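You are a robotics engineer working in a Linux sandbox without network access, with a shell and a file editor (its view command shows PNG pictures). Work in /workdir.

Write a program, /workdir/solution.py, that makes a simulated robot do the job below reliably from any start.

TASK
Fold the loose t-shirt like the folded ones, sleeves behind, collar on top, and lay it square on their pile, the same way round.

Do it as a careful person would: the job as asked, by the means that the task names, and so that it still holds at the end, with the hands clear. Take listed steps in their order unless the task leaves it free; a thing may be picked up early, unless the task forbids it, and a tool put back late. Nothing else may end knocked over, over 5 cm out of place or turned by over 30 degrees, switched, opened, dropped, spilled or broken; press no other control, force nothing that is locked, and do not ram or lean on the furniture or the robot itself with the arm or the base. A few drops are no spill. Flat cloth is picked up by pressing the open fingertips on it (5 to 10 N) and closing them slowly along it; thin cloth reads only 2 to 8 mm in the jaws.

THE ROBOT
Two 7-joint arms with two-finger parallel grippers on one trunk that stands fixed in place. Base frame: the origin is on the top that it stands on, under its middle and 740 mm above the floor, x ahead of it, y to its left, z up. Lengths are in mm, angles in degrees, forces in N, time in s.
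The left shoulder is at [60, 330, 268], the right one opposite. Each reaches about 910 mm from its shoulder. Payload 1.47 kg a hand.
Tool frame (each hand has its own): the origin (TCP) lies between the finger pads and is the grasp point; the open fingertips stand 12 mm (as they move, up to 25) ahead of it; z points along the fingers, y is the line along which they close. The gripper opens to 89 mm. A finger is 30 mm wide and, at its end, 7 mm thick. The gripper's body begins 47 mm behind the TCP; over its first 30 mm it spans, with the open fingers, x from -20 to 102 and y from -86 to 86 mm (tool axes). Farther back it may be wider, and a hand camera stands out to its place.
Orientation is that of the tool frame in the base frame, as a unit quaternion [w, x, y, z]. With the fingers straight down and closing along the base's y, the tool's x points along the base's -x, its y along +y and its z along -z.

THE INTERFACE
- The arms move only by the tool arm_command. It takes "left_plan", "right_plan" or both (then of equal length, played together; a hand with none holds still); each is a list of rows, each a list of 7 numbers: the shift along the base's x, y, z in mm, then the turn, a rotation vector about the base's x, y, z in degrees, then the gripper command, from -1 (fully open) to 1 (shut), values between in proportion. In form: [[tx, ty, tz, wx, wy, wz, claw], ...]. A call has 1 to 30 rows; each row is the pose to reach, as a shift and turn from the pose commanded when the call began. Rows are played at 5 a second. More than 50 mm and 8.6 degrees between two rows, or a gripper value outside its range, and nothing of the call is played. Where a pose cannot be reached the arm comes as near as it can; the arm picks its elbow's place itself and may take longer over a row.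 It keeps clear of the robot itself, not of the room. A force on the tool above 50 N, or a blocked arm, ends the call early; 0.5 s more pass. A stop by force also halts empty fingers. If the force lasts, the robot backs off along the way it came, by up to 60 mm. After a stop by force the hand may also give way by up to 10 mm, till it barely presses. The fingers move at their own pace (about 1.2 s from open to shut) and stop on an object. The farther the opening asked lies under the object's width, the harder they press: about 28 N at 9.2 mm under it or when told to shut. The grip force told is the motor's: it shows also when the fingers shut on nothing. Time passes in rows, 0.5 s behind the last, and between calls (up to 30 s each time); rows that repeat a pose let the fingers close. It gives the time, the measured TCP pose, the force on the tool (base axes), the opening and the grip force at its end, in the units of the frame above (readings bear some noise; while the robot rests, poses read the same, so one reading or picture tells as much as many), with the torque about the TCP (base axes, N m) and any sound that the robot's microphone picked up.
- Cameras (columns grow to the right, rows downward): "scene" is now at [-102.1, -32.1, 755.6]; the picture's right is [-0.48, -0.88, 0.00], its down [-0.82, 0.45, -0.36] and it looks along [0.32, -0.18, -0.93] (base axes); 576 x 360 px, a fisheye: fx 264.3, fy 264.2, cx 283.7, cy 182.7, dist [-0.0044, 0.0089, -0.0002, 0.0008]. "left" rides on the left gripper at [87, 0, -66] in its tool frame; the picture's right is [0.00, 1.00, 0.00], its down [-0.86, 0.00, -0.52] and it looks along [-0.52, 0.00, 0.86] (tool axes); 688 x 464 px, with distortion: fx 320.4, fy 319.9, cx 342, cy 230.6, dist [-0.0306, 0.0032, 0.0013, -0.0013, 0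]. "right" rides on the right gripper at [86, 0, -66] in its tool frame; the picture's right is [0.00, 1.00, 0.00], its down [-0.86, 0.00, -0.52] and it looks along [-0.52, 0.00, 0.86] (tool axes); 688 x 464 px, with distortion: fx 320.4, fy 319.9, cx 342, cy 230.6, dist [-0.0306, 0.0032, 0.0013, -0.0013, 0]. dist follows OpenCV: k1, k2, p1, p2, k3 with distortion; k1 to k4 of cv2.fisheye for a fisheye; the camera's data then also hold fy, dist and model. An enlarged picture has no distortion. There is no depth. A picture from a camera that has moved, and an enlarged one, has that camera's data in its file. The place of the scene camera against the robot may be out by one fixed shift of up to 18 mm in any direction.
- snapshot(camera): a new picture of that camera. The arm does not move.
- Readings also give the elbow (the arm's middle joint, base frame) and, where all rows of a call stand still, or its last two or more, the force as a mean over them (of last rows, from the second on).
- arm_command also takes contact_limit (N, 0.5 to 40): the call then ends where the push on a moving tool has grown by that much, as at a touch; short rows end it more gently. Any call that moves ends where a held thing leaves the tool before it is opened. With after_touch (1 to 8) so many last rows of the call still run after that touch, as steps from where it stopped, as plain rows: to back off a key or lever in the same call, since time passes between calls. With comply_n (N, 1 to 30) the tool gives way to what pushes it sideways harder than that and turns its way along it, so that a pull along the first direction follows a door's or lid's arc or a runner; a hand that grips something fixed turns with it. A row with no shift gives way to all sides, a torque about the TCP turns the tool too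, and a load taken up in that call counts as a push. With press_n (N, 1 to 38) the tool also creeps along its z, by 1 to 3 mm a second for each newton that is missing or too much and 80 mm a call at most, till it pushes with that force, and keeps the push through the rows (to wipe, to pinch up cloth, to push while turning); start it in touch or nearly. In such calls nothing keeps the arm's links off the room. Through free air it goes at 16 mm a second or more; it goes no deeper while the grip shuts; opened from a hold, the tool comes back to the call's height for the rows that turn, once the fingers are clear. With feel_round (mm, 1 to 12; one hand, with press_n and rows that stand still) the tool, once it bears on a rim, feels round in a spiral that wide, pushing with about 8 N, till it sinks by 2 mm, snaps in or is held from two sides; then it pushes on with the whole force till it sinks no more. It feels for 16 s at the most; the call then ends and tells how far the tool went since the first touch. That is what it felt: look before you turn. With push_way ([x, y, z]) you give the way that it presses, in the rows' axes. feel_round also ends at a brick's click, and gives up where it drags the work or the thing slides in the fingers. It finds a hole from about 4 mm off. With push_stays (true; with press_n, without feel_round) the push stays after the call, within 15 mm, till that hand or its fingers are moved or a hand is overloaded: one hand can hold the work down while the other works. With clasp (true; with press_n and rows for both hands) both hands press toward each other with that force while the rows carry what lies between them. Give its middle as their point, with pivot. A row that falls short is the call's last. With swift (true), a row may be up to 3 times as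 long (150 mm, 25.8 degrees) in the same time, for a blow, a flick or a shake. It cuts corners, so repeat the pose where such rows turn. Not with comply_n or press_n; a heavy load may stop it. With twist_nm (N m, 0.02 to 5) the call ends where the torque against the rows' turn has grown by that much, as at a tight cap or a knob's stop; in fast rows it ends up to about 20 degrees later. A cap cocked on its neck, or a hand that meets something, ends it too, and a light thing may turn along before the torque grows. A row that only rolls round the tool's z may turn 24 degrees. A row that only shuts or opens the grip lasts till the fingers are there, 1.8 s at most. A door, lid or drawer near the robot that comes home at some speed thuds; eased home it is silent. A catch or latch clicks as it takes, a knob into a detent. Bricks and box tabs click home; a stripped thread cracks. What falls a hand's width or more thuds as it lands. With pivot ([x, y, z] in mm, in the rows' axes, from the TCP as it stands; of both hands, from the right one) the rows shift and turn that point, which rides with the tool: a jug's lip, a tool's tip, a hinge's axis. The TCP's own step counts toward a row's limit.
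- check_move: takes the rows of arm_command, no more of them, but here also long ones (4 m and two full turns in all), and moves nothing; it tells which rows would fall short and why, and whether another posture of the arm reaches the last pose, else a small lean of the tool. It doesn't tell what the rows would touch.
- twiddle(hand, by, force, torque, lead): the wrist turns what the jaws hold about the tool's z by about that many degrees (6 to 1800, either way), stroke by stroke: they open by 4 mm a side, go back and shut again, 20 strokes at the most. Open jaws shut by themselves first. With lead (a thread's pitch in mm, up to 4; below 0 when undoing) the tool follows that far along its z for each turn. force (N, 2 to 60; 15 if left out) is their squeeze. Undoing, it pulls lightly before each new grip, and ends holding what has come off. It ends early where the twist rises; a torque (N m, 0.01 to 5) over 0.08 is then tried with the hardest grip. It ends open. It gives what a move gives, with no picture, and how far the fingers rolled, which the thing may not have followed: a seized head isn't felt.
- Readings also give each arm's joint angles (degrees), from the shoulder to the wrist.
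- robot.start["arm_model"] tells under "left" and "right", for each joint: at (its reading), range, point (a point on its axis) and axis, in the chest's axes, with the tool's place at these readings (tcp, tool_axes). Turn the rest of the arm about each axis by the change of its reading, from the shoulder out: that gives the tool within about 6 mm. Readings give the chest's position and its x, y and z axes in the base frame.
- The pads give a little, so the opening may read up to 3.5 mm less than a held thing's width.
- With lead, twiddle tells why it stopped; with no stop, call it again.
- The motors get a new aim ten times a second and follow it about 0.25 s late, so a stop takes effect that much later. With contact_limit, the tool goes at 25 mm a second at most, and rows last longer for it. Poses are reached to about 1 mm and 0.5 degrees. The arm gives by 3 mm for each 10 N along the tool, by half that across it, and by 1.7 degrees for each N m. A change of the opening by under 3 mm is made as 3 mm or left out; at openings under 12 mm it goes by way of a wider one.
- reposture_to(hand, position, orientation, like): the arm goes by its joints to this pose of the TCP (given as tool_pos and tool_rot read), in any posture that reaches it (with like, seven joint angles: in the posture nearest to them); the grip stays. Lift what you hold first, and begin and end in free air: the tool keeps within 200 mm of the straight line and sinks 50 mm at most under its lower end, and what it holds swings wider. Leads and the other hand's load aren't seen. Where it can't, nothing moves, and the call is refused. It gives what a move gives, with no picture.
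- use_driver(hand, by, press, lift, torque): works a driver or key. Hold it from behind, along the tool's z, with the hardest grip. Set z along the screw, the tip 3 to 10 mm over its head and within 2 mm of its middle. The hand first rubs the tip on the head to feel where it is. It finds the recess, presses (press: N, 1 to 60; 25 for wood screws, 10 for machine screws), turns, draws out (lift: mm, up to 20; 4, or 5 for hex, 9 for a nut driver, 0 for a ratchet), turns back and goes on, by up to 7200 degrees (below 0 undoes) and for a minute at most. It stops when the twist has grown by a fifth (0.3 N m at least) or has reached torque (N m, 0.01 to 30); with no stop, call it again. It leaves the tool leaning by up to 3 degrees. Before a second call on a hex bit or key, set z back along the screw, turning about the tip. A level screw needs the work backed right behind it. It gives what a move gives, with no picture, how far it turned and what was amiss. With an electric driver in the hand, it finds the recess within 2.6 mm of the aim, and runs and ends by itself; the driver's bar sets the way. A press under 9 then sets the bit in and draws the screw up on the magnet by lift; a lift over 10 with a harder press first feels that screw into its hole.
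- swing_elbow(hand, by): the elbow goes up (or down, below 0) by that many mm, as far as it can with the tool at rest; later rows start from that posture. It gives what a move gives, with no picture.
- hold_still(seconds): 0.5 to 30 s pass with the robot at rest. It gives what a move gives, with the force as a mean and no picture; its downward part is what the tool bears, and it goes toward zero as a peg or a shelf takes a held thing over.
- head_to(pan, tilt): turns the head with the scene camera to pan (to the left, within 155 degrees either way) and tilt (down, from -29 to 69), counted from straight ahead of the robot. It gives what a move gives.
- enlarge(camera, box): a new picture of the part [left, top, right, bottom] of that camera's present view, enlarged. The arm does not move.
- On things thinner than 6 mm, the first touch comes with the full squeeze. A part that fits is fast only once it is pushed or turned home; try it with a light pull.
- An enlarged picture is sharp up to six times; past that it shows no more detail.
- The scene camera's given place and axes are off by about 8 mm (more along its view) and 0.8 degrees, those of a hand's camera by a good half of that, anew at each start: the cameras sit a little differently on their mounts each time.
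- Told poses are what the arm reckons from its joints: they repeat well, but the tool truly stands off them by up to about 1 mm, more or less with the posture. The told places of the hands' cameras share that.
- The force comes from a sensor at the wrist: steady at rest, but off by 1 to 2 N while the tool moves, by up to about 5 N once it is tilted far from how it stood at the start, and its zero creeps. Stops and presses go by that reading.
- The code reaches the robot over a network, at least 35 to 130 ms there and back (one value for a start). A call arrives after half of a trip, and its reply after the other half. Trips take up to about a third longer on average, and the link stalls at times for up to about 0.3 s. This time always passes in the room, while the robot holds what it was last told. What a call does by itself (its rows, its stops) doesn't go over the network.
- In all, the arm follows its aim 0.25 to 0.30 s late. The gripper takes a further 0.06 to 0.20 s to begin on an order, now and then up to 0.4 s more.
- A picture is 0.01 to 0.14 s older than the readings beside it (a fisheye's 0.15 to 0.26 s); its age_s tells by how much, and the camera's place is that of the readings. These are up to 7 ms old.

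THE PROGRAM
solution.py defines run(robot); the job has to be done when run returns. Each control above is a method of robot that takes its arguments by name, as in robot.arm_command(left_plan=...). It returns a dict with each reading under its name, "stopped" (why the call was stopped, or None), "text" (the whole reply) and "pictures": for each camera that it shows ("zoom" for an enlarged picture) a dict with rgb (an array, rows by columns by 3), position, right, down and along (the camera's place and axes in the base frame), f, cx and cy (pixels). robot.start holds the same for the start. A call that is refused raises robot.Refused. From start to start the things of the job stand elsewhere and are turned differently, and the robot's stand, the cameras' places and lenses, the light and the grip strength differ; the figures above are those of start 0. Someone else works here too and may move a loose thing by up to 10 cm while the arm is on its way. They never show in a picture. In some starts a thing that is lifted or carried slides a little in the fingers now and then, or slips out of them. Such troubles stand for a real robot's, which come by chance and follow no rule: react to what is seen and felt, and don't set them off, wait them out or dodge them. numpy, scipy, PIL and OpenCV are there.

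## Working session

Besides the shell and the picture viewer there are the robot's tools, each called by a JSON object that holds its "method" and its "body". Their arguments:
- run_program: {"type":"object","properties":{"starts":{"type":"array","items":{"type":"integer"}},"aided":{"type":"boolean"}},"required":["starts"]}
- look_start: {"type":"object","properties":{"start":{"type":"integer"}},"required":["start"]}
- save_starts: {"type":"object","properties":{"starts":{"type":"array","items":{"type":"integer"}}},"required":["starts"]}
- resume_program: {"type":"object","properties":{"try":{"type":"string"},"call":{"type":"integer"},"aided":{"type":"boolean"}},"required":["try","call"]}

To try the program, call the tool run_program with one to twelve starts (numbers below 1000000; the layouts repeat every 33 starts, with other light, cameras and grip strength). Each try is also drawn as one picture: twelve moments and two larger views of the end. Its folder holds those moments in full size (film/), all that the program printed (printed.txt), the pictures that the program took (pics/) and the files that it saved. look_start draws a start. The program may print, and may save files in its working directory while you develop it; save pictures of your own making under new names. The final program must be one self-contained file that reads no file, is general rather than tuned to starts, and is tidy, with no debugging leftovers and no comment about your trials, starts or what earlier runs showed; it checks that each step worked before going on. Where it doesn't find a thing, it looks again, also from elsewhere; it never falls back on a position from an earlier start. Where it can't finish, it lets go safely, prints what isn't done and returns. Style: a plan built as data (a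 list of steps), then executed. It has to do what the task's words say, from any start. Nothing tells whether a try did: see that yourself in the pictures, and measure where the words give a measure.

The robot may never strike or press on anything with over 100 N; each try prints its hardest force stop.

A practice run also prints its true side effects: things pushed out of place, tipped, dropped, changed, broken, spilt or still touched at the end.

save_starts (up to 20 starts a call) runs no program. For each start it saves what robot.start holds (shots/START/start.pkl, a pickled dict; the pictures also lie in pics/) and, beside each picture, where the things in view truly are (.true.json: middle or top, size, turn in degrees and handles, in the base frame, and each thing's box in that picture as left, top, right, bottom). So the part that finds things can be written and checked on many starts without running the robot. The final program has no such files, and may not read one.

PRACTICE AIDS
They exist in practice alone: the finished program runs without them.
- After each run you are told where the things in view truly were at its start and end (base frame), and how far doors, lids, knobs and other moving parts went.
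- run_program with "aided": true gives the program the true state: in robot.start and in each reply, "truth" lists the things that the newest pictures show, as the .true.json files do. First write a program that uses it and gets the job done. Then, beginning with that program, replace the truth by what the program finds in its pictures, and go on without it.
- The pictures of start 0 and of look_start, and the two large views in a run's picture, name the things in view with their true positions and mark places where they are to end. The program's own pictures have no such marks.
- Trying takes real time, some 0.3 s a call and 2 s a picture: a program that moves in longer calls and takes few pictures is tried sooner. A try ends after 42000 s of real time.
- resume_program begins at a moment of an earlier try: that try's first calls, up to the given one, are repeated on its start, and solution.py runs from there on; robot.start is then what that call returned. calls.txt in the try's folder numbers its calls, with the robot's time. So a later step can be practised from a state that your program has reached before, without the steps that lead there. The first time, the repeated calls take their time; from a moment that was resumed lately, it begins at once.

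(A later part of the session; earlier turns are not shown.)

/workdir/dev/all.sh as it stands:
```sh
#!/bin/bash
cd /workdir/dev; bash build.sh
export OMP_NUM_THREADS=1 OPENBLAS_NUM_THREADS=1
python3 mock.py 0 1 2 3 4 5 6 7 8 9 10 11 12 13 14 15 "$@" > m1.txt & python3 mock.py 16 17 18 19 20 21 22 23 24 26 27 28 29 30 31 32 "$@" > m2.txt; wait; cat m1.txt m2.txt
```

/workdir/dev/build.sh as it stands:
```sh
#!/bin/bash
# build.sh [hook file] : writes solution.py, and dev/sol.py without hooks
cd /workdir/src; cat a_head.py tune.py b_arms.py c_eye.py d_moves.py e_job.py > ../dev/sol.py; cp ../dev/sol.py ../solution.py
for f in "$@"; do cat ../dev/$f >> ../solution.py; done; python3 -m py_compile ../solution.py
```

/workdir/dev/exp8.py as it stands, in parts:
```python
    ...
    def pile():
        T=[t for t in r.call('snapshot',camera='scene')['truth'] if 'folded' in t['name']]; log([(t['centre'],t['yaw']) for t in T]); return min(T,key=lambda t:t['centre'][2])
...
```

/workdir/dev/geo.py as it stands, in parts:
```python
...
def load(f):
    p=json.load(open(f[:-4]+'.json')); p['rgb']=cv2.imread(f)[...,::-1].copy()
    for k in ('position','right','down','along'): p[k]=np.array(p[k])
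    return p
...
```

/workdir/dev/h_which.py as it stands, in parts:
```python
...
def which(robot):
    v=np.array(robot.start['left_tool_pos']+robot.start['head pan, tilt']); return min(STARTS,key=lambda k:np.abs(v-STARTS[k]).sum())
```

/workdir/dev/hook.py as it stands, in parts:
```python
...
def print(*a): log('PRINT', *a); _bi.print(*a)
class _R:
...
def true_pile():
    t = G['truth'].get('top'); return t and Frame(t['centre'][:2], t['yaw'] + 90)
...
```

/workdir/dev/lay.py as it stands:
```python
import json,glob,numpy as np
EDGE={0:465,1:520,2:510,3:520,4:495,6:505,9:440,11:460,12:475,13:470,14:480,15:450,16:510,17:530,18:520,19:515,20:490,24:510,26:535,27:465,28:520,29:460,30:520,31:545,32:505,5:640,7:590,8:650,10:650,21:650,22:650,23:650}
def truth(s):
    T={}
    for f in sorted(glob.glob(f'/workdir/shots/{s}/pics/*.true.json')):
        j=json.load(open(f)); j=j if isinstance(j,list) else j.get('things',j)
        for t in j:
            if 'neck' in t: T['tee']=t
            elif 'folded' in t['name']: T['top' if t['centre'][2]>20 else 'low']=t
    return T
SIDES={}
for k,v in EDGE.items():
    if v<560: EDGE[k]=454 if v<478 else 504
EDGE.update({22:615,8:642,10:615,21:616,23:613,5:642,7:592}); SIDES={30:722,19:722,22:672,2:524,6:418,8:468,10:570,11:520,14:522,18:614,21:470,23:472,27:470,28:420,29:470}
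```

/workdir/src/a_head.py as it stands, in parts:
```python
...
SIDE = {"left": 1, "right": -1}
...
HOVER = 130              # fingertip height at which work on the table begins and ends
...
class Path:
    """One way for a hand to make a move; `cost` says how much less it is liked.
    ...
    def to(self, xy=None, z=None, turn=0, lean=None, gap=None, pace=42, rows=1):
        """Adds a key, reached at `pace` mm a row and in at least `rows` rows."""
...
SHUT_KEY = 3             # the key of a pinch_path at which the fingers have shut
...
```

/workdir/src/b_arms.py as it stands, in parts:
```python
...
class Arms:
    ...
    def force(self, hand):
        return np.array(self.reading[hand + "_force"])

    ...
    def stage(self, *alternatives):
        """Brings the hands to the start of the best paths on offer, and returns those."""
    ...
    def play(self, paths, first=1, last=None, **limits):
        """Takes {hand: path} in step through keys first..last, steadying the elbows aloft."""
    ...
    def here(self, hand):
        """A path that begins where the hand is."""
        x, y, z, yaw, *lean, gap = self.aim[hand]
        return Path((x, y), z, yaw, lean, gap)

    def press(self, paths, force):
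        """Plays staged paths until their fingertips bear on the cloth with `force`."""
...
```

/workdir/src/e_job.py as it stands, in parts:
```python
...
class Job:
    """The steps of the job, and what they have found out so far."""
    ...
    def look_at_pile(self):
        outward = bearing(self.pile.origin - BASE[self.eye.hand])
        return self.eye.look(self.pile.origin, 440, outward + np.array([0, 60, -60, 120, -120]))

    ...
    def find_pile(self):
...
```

```bash
cd /workdir; cat dev/lay.py dev/why.py dev/maps.py dev/zoom.py dev/ev.py dev/fin.py; time bash dev/all.sh
```

```text
< truncated: earlier output is in /tmp/bash_jobs.1000/70dfdf05dd64/stdout >
- 140,
       mast=clearance(balls, RADII, MAST_BALLS[:, :3], MAST_BALLS[:, 3]),own=clearance(balls[:, HAND], RADII[HAND], balls[:, SHOULDER], RADII[SHOULDER]))
    T={k:(v,shortfall(v,22,4)) for k,v in R.items()}
    s=np.hypot(np.sin(joints[:, 1]), np.cos(joints[:, 2])); d=np.degrees(joints)
    T.update(lim=(margin,shortfall(margin,1,.2)),sing=(s,shortfall(s,.55,.1)),j4=(d[:,3],shortfall(d[:,3],50,5)),j6=(d[:,5],shortfall(d[:,5],25,7)))
    return T
Chain.terms=terms
#!/usr/bin/env python3
"""maps.py run width maxcols starts[:first]... : a row of shape maps for each start"""
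import sys,cv2,glob,numpy as np
run,w,n=sys.argv[1],int(sys.argv[2]),int(sys.argv[3]); rows=[]
for s in sys.argv[4:]:
    s,_,a=s.partition(':'); a=int(a or 1)
    fs=sorted(glob.glob(f'/workdir/runs/{run}_start{s}/m*.png')); fs=fs[a-1:a-1+n] if a>0 else fs[a:][:n]; ims=[]
    for f in fs:
        im=cv2.resize(cv2.imread(f)[20:-20,10:-10],(w,w*29//31),interpolation=cv2.INTER_AREA); lab=s+' '+f.split('/')[-1][1:-4]
        cv2.putText(im,lab,(2,12),0,.4,(0,0,0),3); cv2.putText(im,lab,(2,12),0,.4,(0,255,255),1); ims.append(im)
    rows.append(np.hstack(ims+[np.zeros((w*29//31,w,3),np.uint8)]*(n-len(ims))))
cv2.imwrite('/workdir/view/a.png',np.vstack(rows))
"""zoom.py run cell items... : item = start:map (negative from the end) or start:p (last picture of the pile), '/' starts a row"""
import sys; from rl import *; import sol
run=sys.argv[1]; cell=float(sys.argv[2]); rows=[[]]
for it in sys.argv[3:]:
    if it=='/': rows.append([]); continue
    s,m=it.split(':'); r=run
    if '_' in s: r,s=s.split('_')
    d=f'/workdir/runs/{r}_start{s}'; half=160
    try:
        if m[0]=='p':
            st=[eval(l[7:],dict(np=np,F=F,array=np.array)) for l in open(d+'/log.txt') if l.startswith(' STATE')][-1]
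            V=View(load(sorted(glob.glob(d+'/pics/*t.png'))[-int(m[1:] or 1)]),np.array(st['error'])); z=65; mid=V.position[:2]
        else:
            fs=sorted(glob.glob(d+'/m*.pkl')); S,t=pk(fs[int(m)-(int(m)>0)]); V=S.view; z=15; mid=S.middle
            if np.ptp(S.points[:,0])>330: mid=mid+(90,0)
        sol.CELL=cell; c,col=V.colours(mid,half,z); sol.CELL=2
        red=np.median(col[...,0][col[...,0]>1.6*col[...,1]]); im=np.clip(col[::-1,::-1,::-1]*185/red,0,255).astype(np.uint8).copy()
    except Exception as e: print(it,repr(e)); n=len(np.arange(-half,half,cell)); im=np.zeros((n,n,3),np.uint8)
    cv2.putText(im,it,(2,12),0,.4,(0,0,0),3); cv2.putText(im,it,(2,12),0,.4,(0,255,255),1); rows[-1].append(im)
n=max(map(len,rows)); cv2.imwrite('/workdir/view/a.png',np.vstack([np.hstack(r+[r[0]*0]*(n-len(r))) for r in rows]))
"""ev.py run start [from-pattern] [n]: condensed log"""
import sys,re
L=open(f'/workdir/runs/{sys.argv[1]}_start{sys.argv[2]}/log.txt').read().split('\n')
pat=sys.argv[3]; a,b=(int(x) for x in sys.argv[4:6]); i=[k for k,l in enumerate(L) if re.search(pat,l)]
i=i[int(sys.argv[6]) if len(sys.argv)>6 else 0]
for l in L[max(i-a,0):i+b+1]:
    if l.startswith(' STATE'): l=re.sub(r"'(hand|error|table_end|walled)': (\[.*?\]|[^,]*), |np.float64|'",'',l)
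    print(re.sub(r' r\d+ t[\d.]+|; the commanded.*','',l)[:210])
"""fin.py run starts: the shirt's true box against the top of the pile, from aided logs"""
import sys; from rl import *
for d in sorted(glob.glob(f'/workdir/runs/{sys.argv[1]}_start*'),key=lambda d:int(re.findall(r'start(\d+)',d)[0])):
    L=open(d+'/log.txt').read(); m=re.search(r'^END.*?(\{.*)',L,re.M)
    if not m: continue
    T=eval(m[1]); t=T['tee']; P=Frame(T['top']['centre'][:2],T['top']['yaw']+90)
    if norm(P.origin-t['centre'][:2])>80: continue
    c=np.array(t['corners']); a,l=P.local(c[:,:2]); e=norm(c[1:3,:2]-c[:2,:2]); k=re.findall(r'plan \S+ stack cost.*',L)
    print(d.split('start')[-1],'size',np.sort(e).round(),'across',np.sort(a).round(),'along',np.sort(l).round(),'neck',np.round(P.local(np.array(t['neck'][:2]))),t['neck'][2],'top',t['top_z'],re.findall(r'pc[\d.]+',k[-1]) if k else '')
if len(sys.argv)>2: print(T)
Still running in the background as job /tmp/bash_jobs.1000/70dfdf05dd64 (pid 1447).
```

View /workdir/start0/pics/000_scene.png

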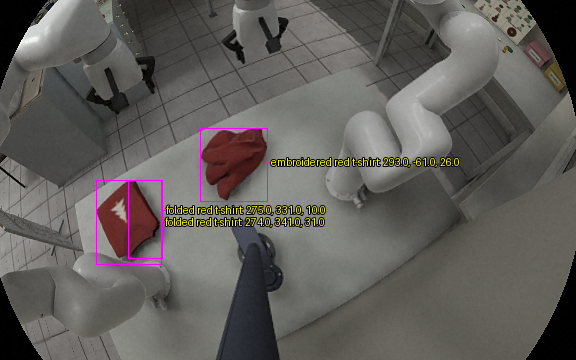

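```bash
cd /workdir; cat dev/m1.txt dev/m2.txt; cat dev/lay.py; head -20 dev/why.py
```

```text
 0 (274,341)193> site(55,0)0 33s tail(350,130) lay:8 carry:8/2.3/3.3
 1 (321,390)170> site(84,0)0 28s tail(370,150) lay:7/3.0/3.0 carry:7/2.2
 2 (253,151)191>(351,170)(319,337) site(84,0)0 13s tail(390,-50) lay:7/3.0/3.0 carry:8/1.6/3.3
 3 (198,157)189>(356,182)(329,350) site(84,0)0 9s tail(390,-50) carry:8/1.6/3.3
 4 (279,409)175>(349,403) site(84,0)0 147s tail(370,150) push:inf!!! carry:7/1.2/3.0
 5 (275,-282)357>(345,-286)(342,-336) site(115,0)0 171s tail(390,310) push:inf!!!
 6 (190,120)180>(350,120)(350,330) site(84,-15)0 12s tail(390,-110) lay:8 carry:7/1.8/2.2
 7 (106,-542)359>(356,-546)(359,-356) site(82,0)0 9s tail(370,270) push:12r/3.1 half:10/3.0/4.9
 8 (221,-165)2>(351,-160)(358,-350) site(115,0)0 11s tail(490,310) carry:6/2.5
 9 (166,545)157>(341,471) site(55,0)0 13s tail(350,190) draw:8l/5.6 str:7 lay:14 carry:8/3.9
10 (285,-226)23>(367,-419) site(105,0)0 21s tail(450,310) half:7/3.0/3.0 carry:9/4.7/1.6
11 (271,268)193>(255,336) site(55,0)0 208s tail(350,50) draw:18r/5.6 lay:14 carry:11/2.5
12 (167,511)171>(355,481)(344,412) site(55,0)0 11s tail(350,190) str:7 lay:14 carry:7/3.7
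13 (185,550)160>(335,495)(325,467) site(55,0)0 14s tail(350,190) push:7r str:7 lay:14 carry:7/3.4
14 (259,145)176>(359,138)(373,348) site(84,0)0 12s tail(390,-90) lay:9/3.0/3.0
16 (321,382)184> site(84,0)0 8s tail(370,150) carry:8/1.6/3.3
17 (318,222)161>(367,364) site(84,0)0 12s tail(390,-30)
18 (275,258)152>(355,408) site(84,0)0 12s tail(390,-10) lay:7/3.0/3.0 carry:7/3.8
19 (252,482)175>(382,471)(372,361) site(84,0)0 10s tail(370,130)
20 (212,513)167>(397,470)(377,383) site(84,0)0 16s tail(370,150) lay:10/3.0/3.0
21 (217,-117)27>(253,-99)(384,-357) site(106,0)0 23s tail(450,310) push:12l half:8/3.0/3.0 carry:11/5.0/3.2
22 (273,-402)347>(289,-334) site(105,0)0 52s tail(390,290) half:9/3.0/3.0 carry:7/3.4/1.6
23 (219,-143)16>(315,-115)(384,-356) site(103,15)0 257s tail(450,310) push:21l half:7/3.0/3.0 carry:8/3.5/2.4
24 (300,341)158>(311,369) site(84,0)0 97s tail(390,70) lay:7/3.0/3.0 carry:7/2.2
26 (295,279)179>(296,329) site(84,-15)0 110s tail(390,50) carry:7/1.8/2.2
27 (266,210)200>(332,234)(294,337) site(55,0)0 12s tail(350,-10) draw:7r str:7s lay:14 carry:8/2.8/3.0
28 (233,68)165>(301,50)(370,311) site(84,-15)-5 16s tail(370,-110) lay:8
29 (216,169)188>(345,187)(324,336) site(55,0)0 10s tail(350,-50) str:8s lay:14 carry:7/1.6/3.3
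30 (281,512)214>(376,371) site(84,-15)0 74s tail(390,90) lay:8 carry:19/5.2/4.9
31 (237,141)171>(336,125)(372,353) site(84,0)0 11s tail(390,-110) lay:7/3.0/3.0
32 (265,154)160>(344,370) site(84,0)0 13s tail(390,-110) lay:7/3.0/3.0 carry:7/3.4
import json,glob,numpy as np
EDGE={0:465,1:520,2:510,3:520,4:495,6:505,9:440,11:460,12:475,13:470,14:480,15:450,16:510,17:530,18:520,19:515,20:490,24:510,26:535,27:465,28:520,29:460,30:520,31:545,32:505,5:640,7:590,8:650,10:650,21:650,22:650,23:650}
def truth(s):
    T={}
    for f in sorted(glob.glob(f'/workdir/shots/{s}/pics/*.true.json')):
        j=json.load(open(f)); j=j if isinstance(j,list) else j.get('things',j)
        for t in j:
            if 'neck' in t: T['tee']=t
            elif 'folded' in t['name']: T['top' if t['centre'][2]>20 else 'low']=t
    return T
SIDES={}
for k,v in EDGE.items():
    if v<560: EDGE[k]=454 if v<478 else 504
EDGE.update({22:615,8:642,10:615,21:616,23:613,5:642,7:592}); SIDES={30:722,19:722,22:672,2:524,6:418,8:468,10:570,11:520,14:522,18:614,21:470,23:472,27:470,28:420,29:470}
from sol import *
def why(A,ch):
    out=[]; tr={}
    for h,C in ch.items():
        p=C.path; cn=row_counts([c.path for c in ch.values() if len(c.path.keys)==len(p.keys)])
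        c=A.chains[h]; j=C.start[None]; W={}
        for key in range(len(cn)):
            for k in sample([p],cn,key,key)[0]:
                j,e=c.solve(j,k[None],3); b=c.balls(j,k[None,6])
                for name,(v,cost) in {**c.terms(j,b,A.walls),'err':(e,e**2)}.items():
                    if cost[0]>W.get(name,(0.7,))[0]: W[name]=(cost[0],v[0],key,np.degrees(j[0]))
            if key and np.isfinite(C.swing) and k[2]>ALOFT: j=c.swinging(j,k[None],C.swing)[-1]
        if len(cn)>1 or W: out.append(f'   {h} c{C.cost:.1f} sw{np.degrees(C.swing):.0f} yaw{wrap(p.keys[0][3]):.0f} pc{p.cost:.1f} q0{np.degrees(C.start).round()}: '+' | '.join(f'{n}={w[1]:.1f}(c{w[0]:.0f} key{w[2]}'+(f' q{w[3].round()}' if n in('lim','sing') else '')+')' for n,w in W.items()))
    L,R=ch['left'].balls,ch['right'].balls
    g=norm(L[:,:,None]-R[:,None])-RADII[:,None]-RADII; n,a,b=np.unravel_index(g.argmin(),g.shape)
    if g.min()<35: out.append(f'   apart {g.min():.0f} row{n}/{len(g)} balls {a},{b}')
    return '\n'.join(out)
def terms(self,joints,balls,walls):
    margin = np.degrees(np.minimum(joints - self.limits[0], self.limits[1] - joints)); margin=(margin/JOINT_MARGINS).min(1)
    R=dict(wall=wall_clearance(balls,walls),fore=balls[:, FOREARM, 2].min(1) - 140,
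```

```bash
cd /workdir; cat dev/m1.txt | tail -1; grep -il "drag" dev/*.py; head -c 1500 dev/exp6.py; echo ......; head -c 1200 dev/exp7.py; echo ......; head -c 1200 dev/exp8.py; ls runs | cut -c1-3 | uniq -c; python3 - <<E
import pickle
s=pickle.load(open('/workdir/shots/0/start.pkl','rb')); print(s['arm_model']['left']['range'])
import json,glob
for f in glob.glob('/workdir/shots/0/pics/*scene*.true.json'): print(open(f).read()[:2500])
E
```

```text
15 (169,523)198>(207,535)(272,336) site(55,0)0 248s tail(350,130) push:17l/5.2 str:6 lay:14 carry:10/2.6/3.3
WIG=[0]
def pinch(r,G,g0=45,z0=0.3,n=5,above=70,press=None,lean=None):
    L=lambda h:(lean or {}).get(h,(0,0))
    r.go(**{h:[dict(p=[*p[:2],above+z0],c=c,lean=L(h),g=g0),dict(z=ext(g0)+z0+8,step=25),dict(z=ext(g0)+z0,n=2)] for h,(p,c) in G.items()})
    if press:
        r.go(**{h:[dict(n=3),dict(g=g0*.5),dict(g=0)] for h in G},press_n=press)
    elif WIG[0]: r.go(**{h:[dict(g=g,z=ext(g)+z0,d=dirv(c)*1.2*(-1)**i) for i,g in enumerate([g0*.8,g0*.6,g0*.4,g0*.2,0,0])] for h,(p,c) in G.items()})
    else: r.go(**{h:[dict(g=0)] for h in G})
def hemlay(r,t,direct,F):
    S,u,v=frame(t); w=np.linalg.norm(np.subtract(*t['own_corners'][:2]))/2
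    pinch(r,{h:(S(SIDE[h]*(w-13),13),azim(v)+SIDE[h]*45) for h in HANDS})
    y=140
    r.go(**{k:[dict(p=[350,SIDE[k]*y,450],c=SIDE[k]*45)] for k in HANDS})
    r.shot('hem',box=[140,20,430,220])
    def P(*L): return {k:[dict(p=[x,SIDE[k]*y,z],lean=(l,0),step=st) for x,z,l,st in L] for k in HANDS}
    r.go(**P((560,420,0,48),(560,200,0,48),(450,80,0,45),(130,40,-25,40)))
    if direct:
        r.go(**{k:[dict(p=[130,SIDE[k]*yy,z],lean=(-20,-SIDE[k]*l),step=20) for yy,z,l in ((125,62,5),(100,72,12),(75,65,18),(2*F-140+3,42,22))] for k in HANDS})
    r.go(**{k:[dict(g=30,n=2,d=[0,0,2]),dict(d=[0,SIDE[k]*10,50]),dict(p=[400,SIDE[k]*260,300],lean=(0,0))] for k in HANDS})
    return tee(r.shot('flat',box=NEAR))
def fold(r,moves,hgt,zend,n=8,**k):
    pinch(r,{h:(a,c) for h,(a,b,c) in moves.items()},**k)
    r.go(**{h:arc(a,b,hgt*np.linalg.norm(a-......
def run(robot):
    r=R(robot); rng=np.random.default_rng(int(abs(robot.start['left_tool_pos'][0]*10)))
    r.call('head_to',pan=0,tilt=64)
    D=[]
    for like in ([80,-45,-60,128,-35,80,0],[-100,45,120,128,-35,80,0],[-70,65,100,128,-55,80,0]):
      for rep in range(2):
        for h,s in SIDE.items():
            try: r.call('reposture_to',hand=h,position=[400,s*260,330],orientation=quat(ori(0)),like=like)
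            except robot.Refused as e: log('refused',e)
            r.stale[h]=1
            log(like,r.last[h+'_joint angles'])
        if rep==0: r.call('snapshot',camera='scene')
        for i in range(10):
            w=np.array([rng.uniform(200,520),rng.uniform(150,260),rng.uniform(130,430),rng.uniform(-40,40)])
            if i==4: w=None
            a={h:(r.pose(h),r.last[h+'_joint angles']) for h in HANDS}; t=r.last['time']; st=rng.choice([20,45])
            o=r.go(step=st,**{h:[dict(p=[w[0],s*w[1],w[2]],c=s*w[3]) if w is not None else dict(n=15)] for h,s in SIDE.items()})
            for h in HANDS: D.append((h,*a[h],r.pose(h),r.last[h+'_joint angles'],r.last['time']-t,st,o['stopped']))
    for by in (-40,60):
        log(r.last['right_joint angles'],r.last['right_e......
def run(robot):
    r=R(robot); home(r); D=[]
    def shot(n,cam,box=None):
        o=r.shot(n,cam,box); D.append((n,{k:v for k,v in o.items()},dict(r.last))); return o
    def pile():
        T=[t for t in r.call('snapshot',camera='scene')['truth'] if 'folded' in t['name']]; log([(t['centre'],t['yaw']) for t in T]); return min(T,key=lambda t:t['centre'][2])
    shot('home','scene'); shot('home','left'); shot('home','right')
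    for x,y in((200,150),(400,170)):
        r.go(**{h:[dict(p=[x,s*y,100],c=s*30,lean=(-15,0))] for h,s in SIDE.items()})
        shot('cal','scene',[170,90,400,270]); shot('cal','left')
    home(r)
    r.go(left=[dict(p=[350,300,330],c=90,lean=(0,-59))],right=[dict(p=[350,-100,200],c=0,g=45)]); shot('side','left'); shot('side','scene')
    r.go(right=[dict(c=90)]); shot('side','left')
    r.go(right=[dict(g=0,n=6)]); shot('side','left')
    r.go(left=[dict(p=[600,150,330],c=45,lean=(-40,-40))]); shot('side','left')
    r.go(right=[dict(g=89)]); home(r)
    t=pile(); c=np.array(t['centre'][:2]); a=t['yaw']%180; u=dirv(a)
    L=20
    def P(c,a,w,z): return {h:dict(p=[*(c+s*dirv(a)*w),z],c=a-90+s*90,lean=-s*dirv(a)*L) for h,s in SIDE.items()}
    def go(*W,**k)      1 004
     12 005
      2 006
      6 007
     12 008
      1 009
     12 011
      3 012
      4 013
      6 014
     12 015
     12 016
     12 017
     12 018
[[-175.0, 175.0], [-116.0, 118.0], [-175.0, 175.0], [-3.0, 181.0], [-175.0, 175.0], [-95.0, 178.0], [-175.0, 175.0]]
{"time_s": 0.0, "things": [{"name": "embroidered red t-shirt", "centre": [293.0, -61.0, 26.0], "corners": [[349.0, 24.0, 23.0], [181.0, 12.0, 7.0], [278.0, -175.0, 8.0], [409.0, -78.0, 6.0]], "top_z": 73.0, "own_corners": [[275.0, -58.0, 1.0], [318.0, -109.0, 1.0], [345.0, -141.0, 5.0], [216.0, 0.0, 1.0]], "lies_open": 0.24, "neck": [313.0, -175.0, 1.0], "box": [200, 128, 267, 201]}, {"name": "folded red t-shirt", "centre": [274.0, 341.0, 31.0], "size": [189.0, 229.0, 21.0], "yaw": 103.0, "tilt": 0, "foot_top_z": [21.0, 42.0], "box": [96, 180, 161, 264]}, {"name": "folded red t-shirt", "centre": [275.0, 331.0, 10.0], "size": [189.0, 229.0, 21.0], "yaw": 100.0, "tilt": 0, "foot_top_z": [-2.0, 22.0], "box": [128, 180, 162, 258]}]}
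```

```bash
cd /workdir; for s in 7 27 10 5; do echo == $s; python3 dev/ev.py 018 $s "STEP make room" 0 16 | cut -c1-200; done
```

```text
== 7
STEP make room to fold #39 t103.8 real745
 plan clear_site slide_pile cost 2.3 r:pc0.9,swnan,k[-37, -537, 172, 179, 20, 0]
  #40 repo r[-46,-536,196] F[-0.5,0.4,0.2] g88.8 q[-154,-39,19,153,25,81,33] 
  #41 arm_ r[174,-541,195] F[-0.5,0.2,-0.2] g88.8 q[-98,-57,16,165,35,73,81] 
 plan look_at_pile look cost 0.5 r:pc0.0,swnan,k[285, -511, 326, -39, 15, -12]
  #42 repo r[279,-505,350] F[-0.6,0.5,-0.4] g88.8 q[-53,-57,8,145,10,73,-10] 
 PILE F(321.5,-520.6,16.3) err [1.2 0.9] 0.3
 plan clear_site slide_pile cost 0.4 r:pc0.0,swnan,k[356, -638, 172, 286, -8, 27]
  #44 repo r[359,-650,194] F[0.4,-0.3,0.4] g88.8 q[-53,17,1,100,10,89,19] 
  #45 arm_ r[309,-479,194] F[0.1,-0.1,0.4] g88.8 q[-44,-13,2,136,14,82,26] 
 plan look_at_pile look cost 0.3 r:pc0.0,swnan,k[278, -333, 326, -1, 19, 0]
  #46 repo r[270,-333,349] F[-0.1,0.1,-0.4] g88.8 q[-11,-72,4,150,6,84,-8] 
 PILE F(270.1,-360.1,18.2) err [1.8 0.7] 0.2
 STATE {pile: F(270.1,-360.1,18.2), ahead: [], behind: [F(106.9,-539.7,-1.1), F(321.5,-520.6,16.3)], site: F(84.0,0.0,0.0), body: None, print_to_fold: None}
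STEP spread the shirt out face down #47 t130.6 real773
 plan shape look cost 0.4 r:pc0.0,swnan,k[246, 0, 446, 0, 19, 0]
  #48 repo r[238,0,470] F[-0.4,0.4,-0.2] g88.8 q[-8,-43,45,101,19,94,37] 
== 27
STEP make room to fold #34 t87.8 real731
 plan clear_site slide_pile cost 1.0 l:pc0.0,swnan,k[134, 159, 172, 201, 26, 10]
  #35 repo l[123,154,194] F[0.1,-0.1,0.2] g88.7 q[143,-61,-32,160,-41,103,-27] 
  #36 arm_ l[188,180,193] F[0.0,0.0,0.0] g88.7 q[121,-70,-29,166,-47,102,-46] 
 plan look_at_pile look cost 0.5 l:pc0.0,swnan,k[283, 252, 326, -19, 18, -6]
  #37 repo l[275,255,350] F[-0.1,0.2,0.0] g88.7 q[56,-72,-15,147,-23,87,27] 
 PILE F(323.5,238.1,-156.6) err [ 0.1 -0.5] 1.4
 plan clear_site slide_pile cost 0.5 l:pc0.0,swnan,k[372, 126, 172, 293, -11, 26]
  #39 repo l[377,115,193] F[-0.1,0.2,0.1] g88.7 q[42,6,-1,115,-11,85,-22] 
  #40 arm_ l[335,210,194] F[-0.1,0.0,-0.1] g88.7 q[36,-12,-2,134,-15,81,-26] 
 plan look_at_pile look cost 1.6 l:pc1.0,swnan,k[268, 290, 326, 62, 9, 17]
  #41 repo l[264,283,349] F[0.0,0.0,0.1] g88.7 q[49,-55,-7,139,-24,100,104] 
 PILE F(287.2,322.9,-155.9) err [ 1.5 -0.6] 1.1
 STATE {pile: F(287.2,322.9,-155.9), ahead: [], behind: [F(267.1,209.2,-159.2), F(323.5,238.1,-156.6)], site: F(55.0,0.0,0.0), body: None, print_to_fold: None}
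STEP spread the shirt out face down #42 t108.6 real752
 plan shape look cost 0.3 l:pc0.0,swnan,k[217, 0, 446, 0, 19, 0]
  #43 repo l[208,0,470] F[0.2,0.0,0.2] g88.7 q[57,-23,15,102,-12,94,70] 
== 10
STEP make room to fold #35 t87.8 real620
 plan clear_site slide_pile cost 0.5 r:pc0.0,swnan,k[235, -114, 172, -66, 11, -26]
  #36 repo r[231,-103,194] F[0.0,0.4,-0.6] g88.8 q[65,-19,3,142,-19,78,142] 
  #37 arm_ r[314,-295,194] F[0.1,0.5,-0.7] g88.8 q[46,-44,-13,160,-38,74,117] 
 plan look_at_pile look cost 0.4 r:pc0.0,swnan,k[318, -403, 326, -16, 18, -5]
  #38 repo r[310,-401,350] F[-0.5,0.8,-0.7] g88.8 q[28,-68,-21,145,-29,85,31] 
 PILE F(369.9,-408.0,28.3) err [ 0.5 -0.9] 0.3
 STATE {pile: F(369.9,-408.0,28.3), ahead: [], behind: [F(284.2,-225.8,23.8)], site: F(104.0,0.0,0.0), body: None, print_to_fold: None}
STEP spread the shirt out face down #39 t100.5 real634
 plan shape look cost 0.4 r:pc0.0,swnan,k[266, 0, 446, 0, 19, 0]
  #40 repo r[258,-1,470] F[-0.6,0.8,-0.6] g88.8 q[47,-22,17,101,-11,91,62] 
 SHAPE m3 #41 mid[397.5 112.1] area40968 upFalse wholeTrue ([[482, 79, 5], [378, 204, 1], [328, 308, 1], [436, -79, 10]], [449.0, 130.0, 23.0], 0.29, 50.0)
 plan _run_code spread cost 0.7 l:pc0.0,swnan,k[334, 298, 132, 280, 0, 0] r:pc0.0,swnan,k[455, -93, 132, -80, 0, 0]
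  #42 repo r[455,-93,157] F[0.0,0.8,-0.3] g88.8 q[27,3,4,126,0,51,111] 
  #43 repo l[335,297,157] F[-0.2,-0.1,0.1] g31.4 q[67,-60,-55,156,-47,75,-33] 
  #44 arm_ l[334,298,157] F[-0.1,-0.1,0.3] g44.8 q[67,-60,-55,156,-47,75,-33] r[455,-93,158] F[-0.1,1.0,-0.4] g45.1 q[27,3,4,125,0,52,111] 
  #45 arm_ l[334,298,27] F[-0.3,0.0,0.5] g44.8 q[78,-46,-86,162,-69,50,-26] r[456,-93,29] F[-0.5,0.5,2.4] g45.1 q[30,18,1,130,0,31,111] 
== 5
STEP make room to fold #38 t99.3 real790
 plan clear_site slide_pile cost 0.6 r:pc0.0,swnan,k[281, -158, 172, 87, -1, -28]
  #39 repo r[282,-146,194] F[0.6,-0.4,-0.1] g88.7 q[19,-17,31,138,-9,79,-37] 
  #40 arm_ r[280,-177,194] F[0.3,-0.1,0.2] g88.7 q[19,-23,28,143,-8,78,-41] 
 plan look_at_pile look cost 1.3 r:pc1.0,swnan,k[251, -358, 326, 65, 8, 17]
  #41 repo r[248,-366,350] F[0.0,-0.2,-0.2] g88.7 q[13,-67,-23,142,-4,94,-64] 
 PILE F(275.0,-301.2,-2.0) err [ 1.8 -0.1] 1.0
 STATE {pile: F(275.0,-301.2,-2.0), ahead: [], behind: [F(274.9,-280.2,-2.8)], site: F(104.0,0.0,5.0), body: None, print_to_fold: None}
STEP spread the shirt out face down #42 t108.8 real798
 plan shape look cost 0.6 r:pc0.0,swnan,k[265, 19, 446, 0, 19, 0]
  #43 repo r[256,19,469] F[0.5,-0.2,0.0] g88.7 q[-15,-41,50,97,21,94,36] 
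 SHAPE m3 #44 mid[340.7 118.8] area41400 upFalse wholeTrue ([[424, 91, 2], [320, 203, 1], [279, 311, 1], [373, -76, 12]], [382.0, 132.0, 30.0], 0.29, 50.0)
 plan _run_code spread cost 0.9 l:pc0.0,swnan,k[287, 306, 132, 275, 0, 0] r:pc0.0,swnan,k[388, -98, 132, -85, 0, 0]
  #45 repo r[388,-98,157] F[0.1,-0.1,0.0] g88.7 q[-51,-47,77,134,49,69,82] 
  #46 repo l[288,306,157] F[0.2,0.1,-0.2] g31.6 q[26,-51,-20,167,-17,64,-64] 
  #47 arm_ l[288,306,157] F[0.2,0.1,-0.2] g44.9 q[26,-51,-20,167,-17,64,-64] r[388,-97,158] F[0.2,-0.3,0.2] g44.9 q[-51,-47,77,134,49,70,82] 
  #48 arm_ l[288,306,27] F[0.4,0.2,0.4] g44.9 q[25,-21,-28,176,-24,24,-64] r[388,-98,28] F[0.4,0.2,2.8] g44.9 q[-66,-48,102,138,65,53,75] 
```

```bash
cd /workdir; cat > dev/h_drag.py <<'E'
def run(robot):
    r=_R(robot); J=Job(r); A=J.arms; s=which(r)
    J.table_end=600
    if 'top' not in G['truth']: J.find_pile()
    J.pile=true_pile(); J.eye.hand='left' if J.pile.origin[1]>0 else 'right'
    if J.pile.along[0]>0: A.walls=(-np.inf,585)
    def rep(tag):
        J.look_at_pile(); T=G['truth']; J.pile=true_pile()
        print(tag,'top',T['top']['centre'],T['top']['yaw'],'low',T['low']['centre'],T['low']['yaw'],'tilt',T['top']['tilt'])
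    rep('start')
    forces={0:(3,6,12),2:(6,12,25),9:(12,25,35),7:(25,12,6),15:(8,8,8),28:(18,18,18)}[s]
    for f,d,turn in zip(forces,((70,0),(0,-60*SIDE[J.eye.hand]*(1 if abs(J.pile.origin[1])>300 else -1)),(-20,0)),(0,0,20)):
        ps=[]
        for yaw in (0,180,90,-90):
            p=Path(J.pile.origin,HOVER+42,J.pile.heading+yaw); p.to(z=42-13+10).to(z=42-13,rows=2)
            p.to(J.pile.origin+d,turn=turn,pace=10,rows=6); ps.append(p)
        P=A.stage({J.eye.hand:ps}); A.press(P,f); f0=A.force(J.eye.hand); z=A.aim[J.eye.hand][2]
        A.play(P,SHUT_KEY); f1=A.force(J.eye.hand)
        A.play({J.eye.hand:A.here(J.eye.hand).to(z=HOVER+42)})
        rep(f'F{f} d{d} turn{turn} z{z:.1f} f0{f0} f1{f1}')
E
bash dev/build.sh hook.py h_which.py h_drag.py
```

```text
(no output)
```

{"method": "run_program", "body": {"starts": [0,2,9,7,15,28], "aided": true}}

```text
start 0: the program ran to its end; ended at 51 s after 32 calls; force stops 0; side effects: tee pile was pushed out of place; picture: runs/019_start0/film.png
truly, at the start (base frame, mm): embroidered red t-shirt middle [293.0, -61.0, 26.0], its own corners (two of the hem, then the upper outer ends) [[275.0, -58.0, 1.0], [318.0, -109.0, 1.0], [345.0, -141.0, 5.0], [216.0, 0.0, 1.0]], the middle of its top edge [313.0, -175.0, 1.0], 24% lying open; folded red t-shirt middle [274.0, 341.0, 31.0], turned 103.0 degrees; folded red t-shirt middle [275.0, 331.0, 10.0], turned 100.0 degrees
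truly, at the end (base frame, mm): embroidered red t-shirt middle [293.0, -61.0, 26.0], its own corners (two of the hem, then the upper outer ends) [[275.0, -58.0, 1.0], [318.0, -109.0, 1.0], [345.0, -141.0, 5.0], [216.0, 0.0, 1.0]], the middle of its top edge [313.0, -175.0, 1.0], 24% lying open; folded red t-shirt middle [307.0, 282.0, 31.0], turned 117.0 degrees; folded red t-shirt middle [310.0, 282.0, 10.0], turned 114.0 degrees
start top [274.0, 341.0, 31.0] 103.0 low [275.0, 331.0, 10.0] 100.0 tilt 0
F3 d(70, 0) turn0 z26.1 f0[-0.5 -0.4  2.1] f1[-1.5  0.4  2.3] top [322.0, 340.0, 31.0] 102.0 low [322.0, 330.0, 10.0] 99.0 tilt 0
F6 d(0, -60) turn0 z22.8 f0[-1.5  0.6  5. ] f1[-0.5  2.7  4.4] top [322.0, 281.0, 31.0] 103.0 low [322.0, 272.0, 10.0] 100.0 tilt 0
F12 d(-20, 0) turn20 z19.0 f0[-1.8  2.4 11.1] f1[ 2.4 -1.1  7.8] top [307.0, 282.0, 31.0] 117.0 low [310.0, 282.0, 10.0] 114.0 tilt 0

start 2: the program ran to its end; ended at 46 s after 35 calls; force stops 0; side effects: tee pile was pushed out of place; picture: runs/019_start2/film.png
truly, at the start (base frame, mm): embroidered red t-shirt middle [266.0, -118.0, 26.0], its own corners (two of the hem, then the upper outer ends) [[247.0, -118.0, 1.0], [298.0, -161.0, 1.0], [330.0, -188.0, 5.0], [179.0, -70.0, 1.0]], the middle of its top edge [304.0, -226.0, 1.0], 24% lying open; folded red t-shirt middle [253.0, 151.0, 31.0], turned 101.0 degrees; folded red t-shirt middle [253.0, 141.0, 10.0], turned 98.0 degrees
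truly, at the end (base frame, mm): embroidered red t-shirt middle [266.0, -118.0, 26.0], its own corners (two of the hem, then the upper outer ends) [[247.0, -118.0, 1.0], [298.0, -161.0, 1.0], [330.0, -188.0, 5.0], [179.0, -70.0, 1.0]], the middle of its top edge [304.0, -226.0, 1.0], 24% lying open; folded red t-shirt middle [298.0, 207.0, 31.0], turned 119.0 degrees; folded red t-shirt middle [301.0, 208.0, 10.0], turned 117.0 degrees
start top [253.0, 151.0, 31.0] 101.0 low [253.0, 141.0, 10.0] 98.0 tilt 0
F6 d(70, 0) turn0 z21.4 f0[-1.5  1.9  6.3] f1[-3.1  0.2  5.5] top [315.0, 151.0, 31.0] 101.0 low [316.0, 141.0, 10.0] 98.0 tilt 0
F12 d(0, 60) turn0 z19.0 f0[-4.6 -0.1  9.3] f1[ 0.2 -4.4  7.4] top [317.0, 207.0, 31.0] 100.0 low [317.0, 198.0, 10.0] 98.0 tilt 0
F25 d(-20, 0) turn20 z14.0 f0[-9.2  0.3 20.8] f1[ 5.   2.  16.2] top [298.0, 207.0, 31.0] 119.0 low [301.0, 208.0, 10.0] 117.0 tilt 0

start 9: the program ran to its end; ended at 44 s after 36 calls; force stops 0; side effects: tee pile was pushed out of place; picture: runs/019_start9/film.png
truly, at the start (base frame, mm): embroidered red t-shirt middle [182.0, 151.0, 26.0], its own corners (two of the hem, then the upper outer ends) [[163.0, 155.0, 1.0], [204.0, 102.0, 1.0], [230.0, 69.0, 5.0], [107.0, 216.0, 1.0]], the middle of its top edge [196.0, 37.0, 1.0], 24% lying open; folded red t-shirt middle [166.0, 545.0, 31.0], turned 67.0 degrees; folded red t-shirt middle [168.0, 537.0, 10.0], turned 65.0 degrees
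truly, at the end (base frame, mm): embroidered red t-shirt middle [182.0, 151.0, 26.0], its own corners (two of the hem, then the upper outer ends) [[163.0, 155.0, 1.0], [204.0, 102.0, 1.0], [230.0, 69.0, 5.0], [107.0, 216.0, 1.0]], the middle of its top edge [196.0, 37.0, 1.0], 24% lying open; folded red t-shirt middle [216.0, 487.0, 31.0], turned 86.0 degrees; folded red t-shirt middle [217.0, 487.0, 10.0], turned 83.0 degrees
start top [166.0, 545.0, 31.0] 67.0 low [168.0, 537.0, 10.0] 65.0 tilt 0
F12 d(70, 0) turn0 z21.5 f0[-1.2 -3.2  8.1] f1[-3.7  0.   6.6] top [233.0, 546.0, 31.0] 67.0 low [235.0, 537.0, 10.0] 65.0 tilt 0
F25 d(0, -60) turn0 z14.0 f0[-3.2 -8.4 22.4] f1[ 0.7  8.4 15.7] top [233.0, 487.0, 31.0] 66.0 low [235.0, 478.0, 10.0] 64.0 tilt 0
F35 d(-20, 0) turn20 z14.0 f0[-7.4 -7.5 25. ] f1[ 4.4 -0.7 17.4] top [216.0, 487.0, 31.0] 86.0 low [217.0, 487.0, 10.0] 83.0 tilt 0

start 7: the program ran to its end; ended at 42 s after 31 calls; force stops 0; side effects: tee pile was pushed out of place; picture: runs/019_start7/film.png
truly, at the start (base frame, mm): embroidered red t-shirt middle [167.0, -159.0, 26.0], its own corners (two of the hem, then the upper outer ends) [[183.0, -170.0, 1.0], [164.0, -106.0, 1.0], [151.0, -66.0, 5.0], [213.0, -247.0, 1.0]], the middle of its top edge [195.0, -48.0, 1.0], 24% lying open; folded red t-shirt middle [106.0, -542.0, 31.0], turned -91.0 degrees; folded red t-shirt middle [104.0, -540.0, 10.0], turned -94.0 degrees
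truly, at the end (base frame, mm): embroidered red t-shirt middle [167.0, -159.0, 26.0], its own corners (two of the hem, then the upper outer ends) [[183.0, -170.0, 1.0], [164.0, -106.0, 1.0], [151.0, -66.0, 5.0], [213.0, -247.0, 1.0]], the middle of its top edge [195.0, -48.0, 1.0], 24% lying open; folded red t-shirt middle [167.0, -490.0, 31.0], turned -84.0 degrees; folded red t-shirt middle [168.0, -483.0, 10.0], turned -86.0 degrees
start top [106.0, -542.0, 31.0] -91.0 low [104.0, -540.0, 10.0] -94.0 tilt 0
F25 d(70, 0) turn0 z16.5 f0[-0.4  4.9 17.9] f1[-7.5  0.4 15.5] top [176.0, -544.0, 31.0] -91.0 low [174.0, -543.0, 10.0] -94.0 tilt 0
F12 d(0, 60) turn0 z21.5 f0[-1.6  2.5  8. ] f1[-0.7 -3.3  5.3] top [176.0, -490.0, 31.0] -92.0 low [174.0, -489.0, 10.0] -94.0 tilt 0
F6 d(-20, 0) turn20 z24.1 f0[-1.4  0.8  4.2] f1[ 0.6 -0.2  3.5] top [167.0, -490.0, 31.0] -84.0 low [168.0, -483.0, 10.0] -86.0 tilt 0

start 15: the program ran to its end; ended at 39 s after 30 calls; force stops 0; side effects: tee pile was pushed out of place; picture: runs/019_start15/film.png
truly, at the start (base frame, mm): embroidered red t-shirt middle [274.0, 198.0, 26.0], its own corners (two of the hem, then the upper outer ends) [[260.0, 211.0, 1.0], [268.0, 144.0, 1.0], [275.0, 103.0, 5.0], [242.0, 291.0, 1.0]], the middle of its top edge [229.0, 92.0, 1.0], 24% lying open; folded red t-shirt middle [169.0, 523.0, 31.0], turned 108.0 degrees; folded red t-shirt middle [171.0, 517.0, 10.0], turned 105.0 degrees
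truly, at the end (base frame, mm): embroidered red t-shirt middle [274.0, 198.0, 26.0], its own corners (two of the hem, then the upper outer ends) [[260.0, 211.0, 1.0], [268.0, 144.0, 1.0], [275.0, 103.0, 5.0], [242.0, 291.0, 1.0]], the middle of its top edge [229.0, 92.0, 1.0], 24% lying open; folded red t-shirt middle [229.0, 467.0, 31.0], turned 115.0 degrees; folded red t-shirt middle [233.0, 465.0, 10.0], turned 112.0 degrees
start top [169.0, 523.0, 31.0] 108.0 low [171.0, 517.0, 10.0] 105.0 tilt 0
F8 d(70, 0) turn0 z22.1 f0[ 1.2 -2.2  6.4] f1[-4.1  0.5  6.8] top [236.0, 523.0, 31.0] 108.0 low [238.0, 516.0, 10.0] 105.0 tilt 0
F8 d(0, -60) turn0 z22.0 f0[ 0.5 -1.7  6. ] f1[0.  3.6 5.5] top [237.0, 464.0, 31.0] 108.0 low [238.0, 458.0, 10.0] 105.0 tilt 0
F8 d(-20, 0) turn20 z21.6 f0[-0.1 -0.7  7.2] f1[ 2.2 -1.8  6.8] top [229.0, 467.0, 31.0] 115.0 low [233.0, 465.0, 10.0] 112.0 tilt 0

start 28: the program ran to its end; ended at 45 s after 36 calls; force stops 0; side effects: tee pile was pushed out of place; picture: runs/019_start28/film.png
truly, at the start (base frame, mm): embroidered red t-shirt middle [331.0, -175.0, 26.0], its own corners (two of the hem, then the upper outer ends) [[313.0, -170.0, 1.0], [350.0, -225.0, 1.0], [374.0, -260.0, 5.0], [261.0, -105.0, 1.0]], the middle of its top edge [338.0, -290.0, 1.0], 24% lying open; folded red t-shirt middle [233.0, 68.0, 31.0], turned 75.0 degrees; folded red t-shirt middle [235.0, 65.0, 10.0], turned 72.0 degrees
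truly, at the end (base frame, mm): embroidered red t-shirt middle [331.0, -175.0, 26.0], its own corners (two of the hem, then the upper outer ends) [[313.0, -170.0, 1.0], [350.0, -225.0, 1.0], [374.0, -260.0, 5.0], [261.0, -105.0, 1.0]], the middle of its top edge [338.0, -290.0, 1.0], 24% lying open; folded red t-shirt middle [284.0, 123.0, 31.0], turned 93.0 degrees; folded red t-shirt middle [285.0, 119.0, 10.0], turned 90.0 degrees
start top [233.0, 68.0, 31.0] 75.0 low [235.0, 65.0, 10.0] 72.0 tilt 0
F18 d(70, 0) turn0 z16.5 f0[-2.   4.7 14.9] f1[-7.1  1.5 15.8] top [302.0, 68.0, 31.0] 75.0 low [304.0, 65.0, 10.0] 72.0 tilt 0
F18 d(0, 60) turn0 z16.5 f0[-3.6  1.8 13.7] f1[ 0.  -5.  10.7] top [302.0, 125.0, 31.0] 74.0 low [304.0, 122.0, 10.0] 72.0 tilt 0
F18 d(-20, 0) turn20 z16.5 f0[-5.5  3.8 16. ] f1[ 4.1  1.8 12.5] top [284.0, 123.0, 31.0] 93.0 low [285.0, 119.0, 10.0] 90.0 tilt 0
```

```bash
cd /workdir; for r in 017 018; do for d in runs/${r}_start*; do s=${d##*start}; f=$(ls $d | grep -E "m[0-9]+_.*fold_half.png" | tr '\n' ' '); [ -n "$f" ] && echo $r $s $f; done; done; cat dev/rl.py
```

```text
017 0 m07_93_fold_half.png
017 1 m07_93_fold_half.png
017 16 m07_91_fold_half.png
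017 17 m11_134_fold_half.png
017 18 m08_103_fold_half.png
017 24 m16_196_fold_half.png
017 3 m08_103_fold_half.png
017 4 m07_92_fold_half.png
017 6 m08_107_fold_half.png m26_336_fold_half.png
018 10 m08_101_fold_half.png
018 17 m08_102_fold_half.png
018 24 m08_103_fold_half.png
018 27 m10_136_fold_half.png
018 5 m08_107_fold_half.png m09_109_fold_half.png m10_121_fold_half.png
018 7 m08_109_fold_half.png
018 9 m08_105_fold_half.png
"""helpers to reload what a run saw"""
import re,glob,numpy as np
from sol import *
from geo import load
F=lambda x,y,h:Frame((x,y),h)
Frame.__repr__ = lambda f: f"F({f.origin[0]:.1f},{f.origin[1]:.1f},{f.heading:.1f})"
np.set_printoptions(precision=1,suppress=True,linewidth=220)
def shapes(d):
    """[(map number, call, state, truth text)]"""
    out=[]; st=None
    for l in open(d+'/log.txt'):
        if l.startswith(' STATE'): st=eval(l[7:],dict(np=np,F=F,array=np.array))
        m=re.match(r' PILE (F\(.*?\))',l)
        if m and st: st=dict(st,pile=eval(m[1]))
        m=re.match(r' SHAPE m(\d+) #(\d+).*?whole\w+ (.*)',l)
        if m: out.append((int(m[1]),int(m[2]),st,m[3]))
    return out
def view(d,call,st):
    f=glob.glob(f'{d}/pics/{call:03d}_*.png')[0]; return View(load(f),np.array(st['error'])*(st['hand'] in f))
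def shape(d,m,z=6):
    _,call,st,t=[s for s in shapes(d) if s[0]==m][0]; return Shape(view(d,call,st),st['pile'],st['table_end'],z),st,t
import pickle
def pk(f,z=None):
    v,p,end,z0,t=pickle.load(open(f,'rb')); V=View(v['picture']); vars(V).update(v); return Shape(V,p and Frame(*p),end,z0 if z is None else z),t
```

```bash
cd /workdir/dev; python3 zoom.py 017 1.4 0:7 1:7 16:7 17:11 18:8 24:16 3:8 / 4:7 6:8 6:26 / 018_10:8 018_17:8 018_24:8 018_27:10 018_5:10 018_9:8; cd ..; for x in "017 0" "017 3" "017 18" "018 17" "018 24" "018 9"; do python3 dev/ev.py $x "STEP fold the shoulders" 0 14 | grep -E "arm_|plan" | sed 's/ q\[[^]]*\]//g' | tail -4; echo; done
```

```text
  #88 arm_ l[444,75,29] F[-2.0,-0.8,8.0] g6.4 r[450,-83,28] F[-1.5,0.8,7.5] g4.0 
  #89 arm_ l[97,69,177] F[0.4,-0.5,-0.1] g32.4 r[102,-98,177] F[0.2,0.2,-0.2] g32.0 
 plan shape look cost 1.2 l:pc0.0,swnan,k[217, 0, 446, 0, 19, 0]
  #92 arm_ l[209,0,470] F[-0.2,-0.2,0.2] g88.8 

  #98 arm_ l[476,75,30] F[-0.7,-0.5,6.5] g4.8 r[470,-82,29] F[0.8,0.6,6.0] g4.1 
  #99 arm_ l[102,93,176] F[0.3,-0.6,-0.1] g20.4 r[96,-73,177] F[0.2,0.3,-0.2] g19.6 
 plan shape look cost 1.2 l:pc0.0,swnan,k[246, 0, 446, 0, 19, 0]
  #102 arm_ l[238,0,470] F[0.2,-0.2,0.5] g88.4 

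  #98 arm_ l[460,68,28] F[-0.4,-0.3,7.4] g6.1 r[460,-90,28] F[0.7,0.8,6.7] g5.2 
  #99 arm_ l[155,72,177] F[-0.6,-0.3,-0.1] g19.9 r[155,-94,177] F[0.4,0.2,0.6] g19.5 
 plan shape look cost 1.2 l:pc0.0,swnan,k[242, 0, 446, 0, 19, 0]
  #102 arm_ l[234,0,470] F[-0.3,-1.4,0.9] g88.8 

  #97 arm_ l[195,84,116] F[0.2,0.5,-0.1] g19.6 r[195,-81,117] F[-0.2,-0.3,-0.1] g19.6 
  #98 arm_ l[194,84,176] F[0.3,0.2,-0.1] g19.6 r[195,-82,176] F[-0.1,-0.4,-0.1] g19.6 
 plan shape look cost 1.1 l:pc0.0,swnan,k[246, 0, 446, 0, 19, 0]
  #101 arm_ l[238,0,470] F[0.1,0.1,0.1] g88.8 

  #98 arm_ l[193,77,116] F[-0.2,0.4,-0.5] g19.6 r[197,-88,116] F[0.4,0.3,0.4] g19.6 
  #99 arm_ l[193,77,177] F[-0.2,0.0,-0.4] g19.6 r[197,-88,176] F[0.0,0.6,0.2] g19.6 
 plan shape look cost 1.1 l:pc0.0,swnan,k[246, 0, 446, 0, 19, 0]
  #102 arm_ l[238,0,469] F[0.0,0.0,-0.1] g88.4 

  #100 arm_ l[190,86,87] F[-0.1,-0.4,0.7] g19.5 r[194,-80,86] F[0.0,-0.1,0.1] g19.5 
  #101 arm_ l[190,86,176] F[0.0,-0.3,0.0] g19.5 r[194,-80,177] F[0.0,0.0,-0.2] g19.5 
 plan shape look cost 1.1 l:pc0.0,swnan,k[217, 0, 446, 0, 19, 0]
  #104 arm_ l[209,0,469] F[0.0,-0.2,0.5] g88.3 
```

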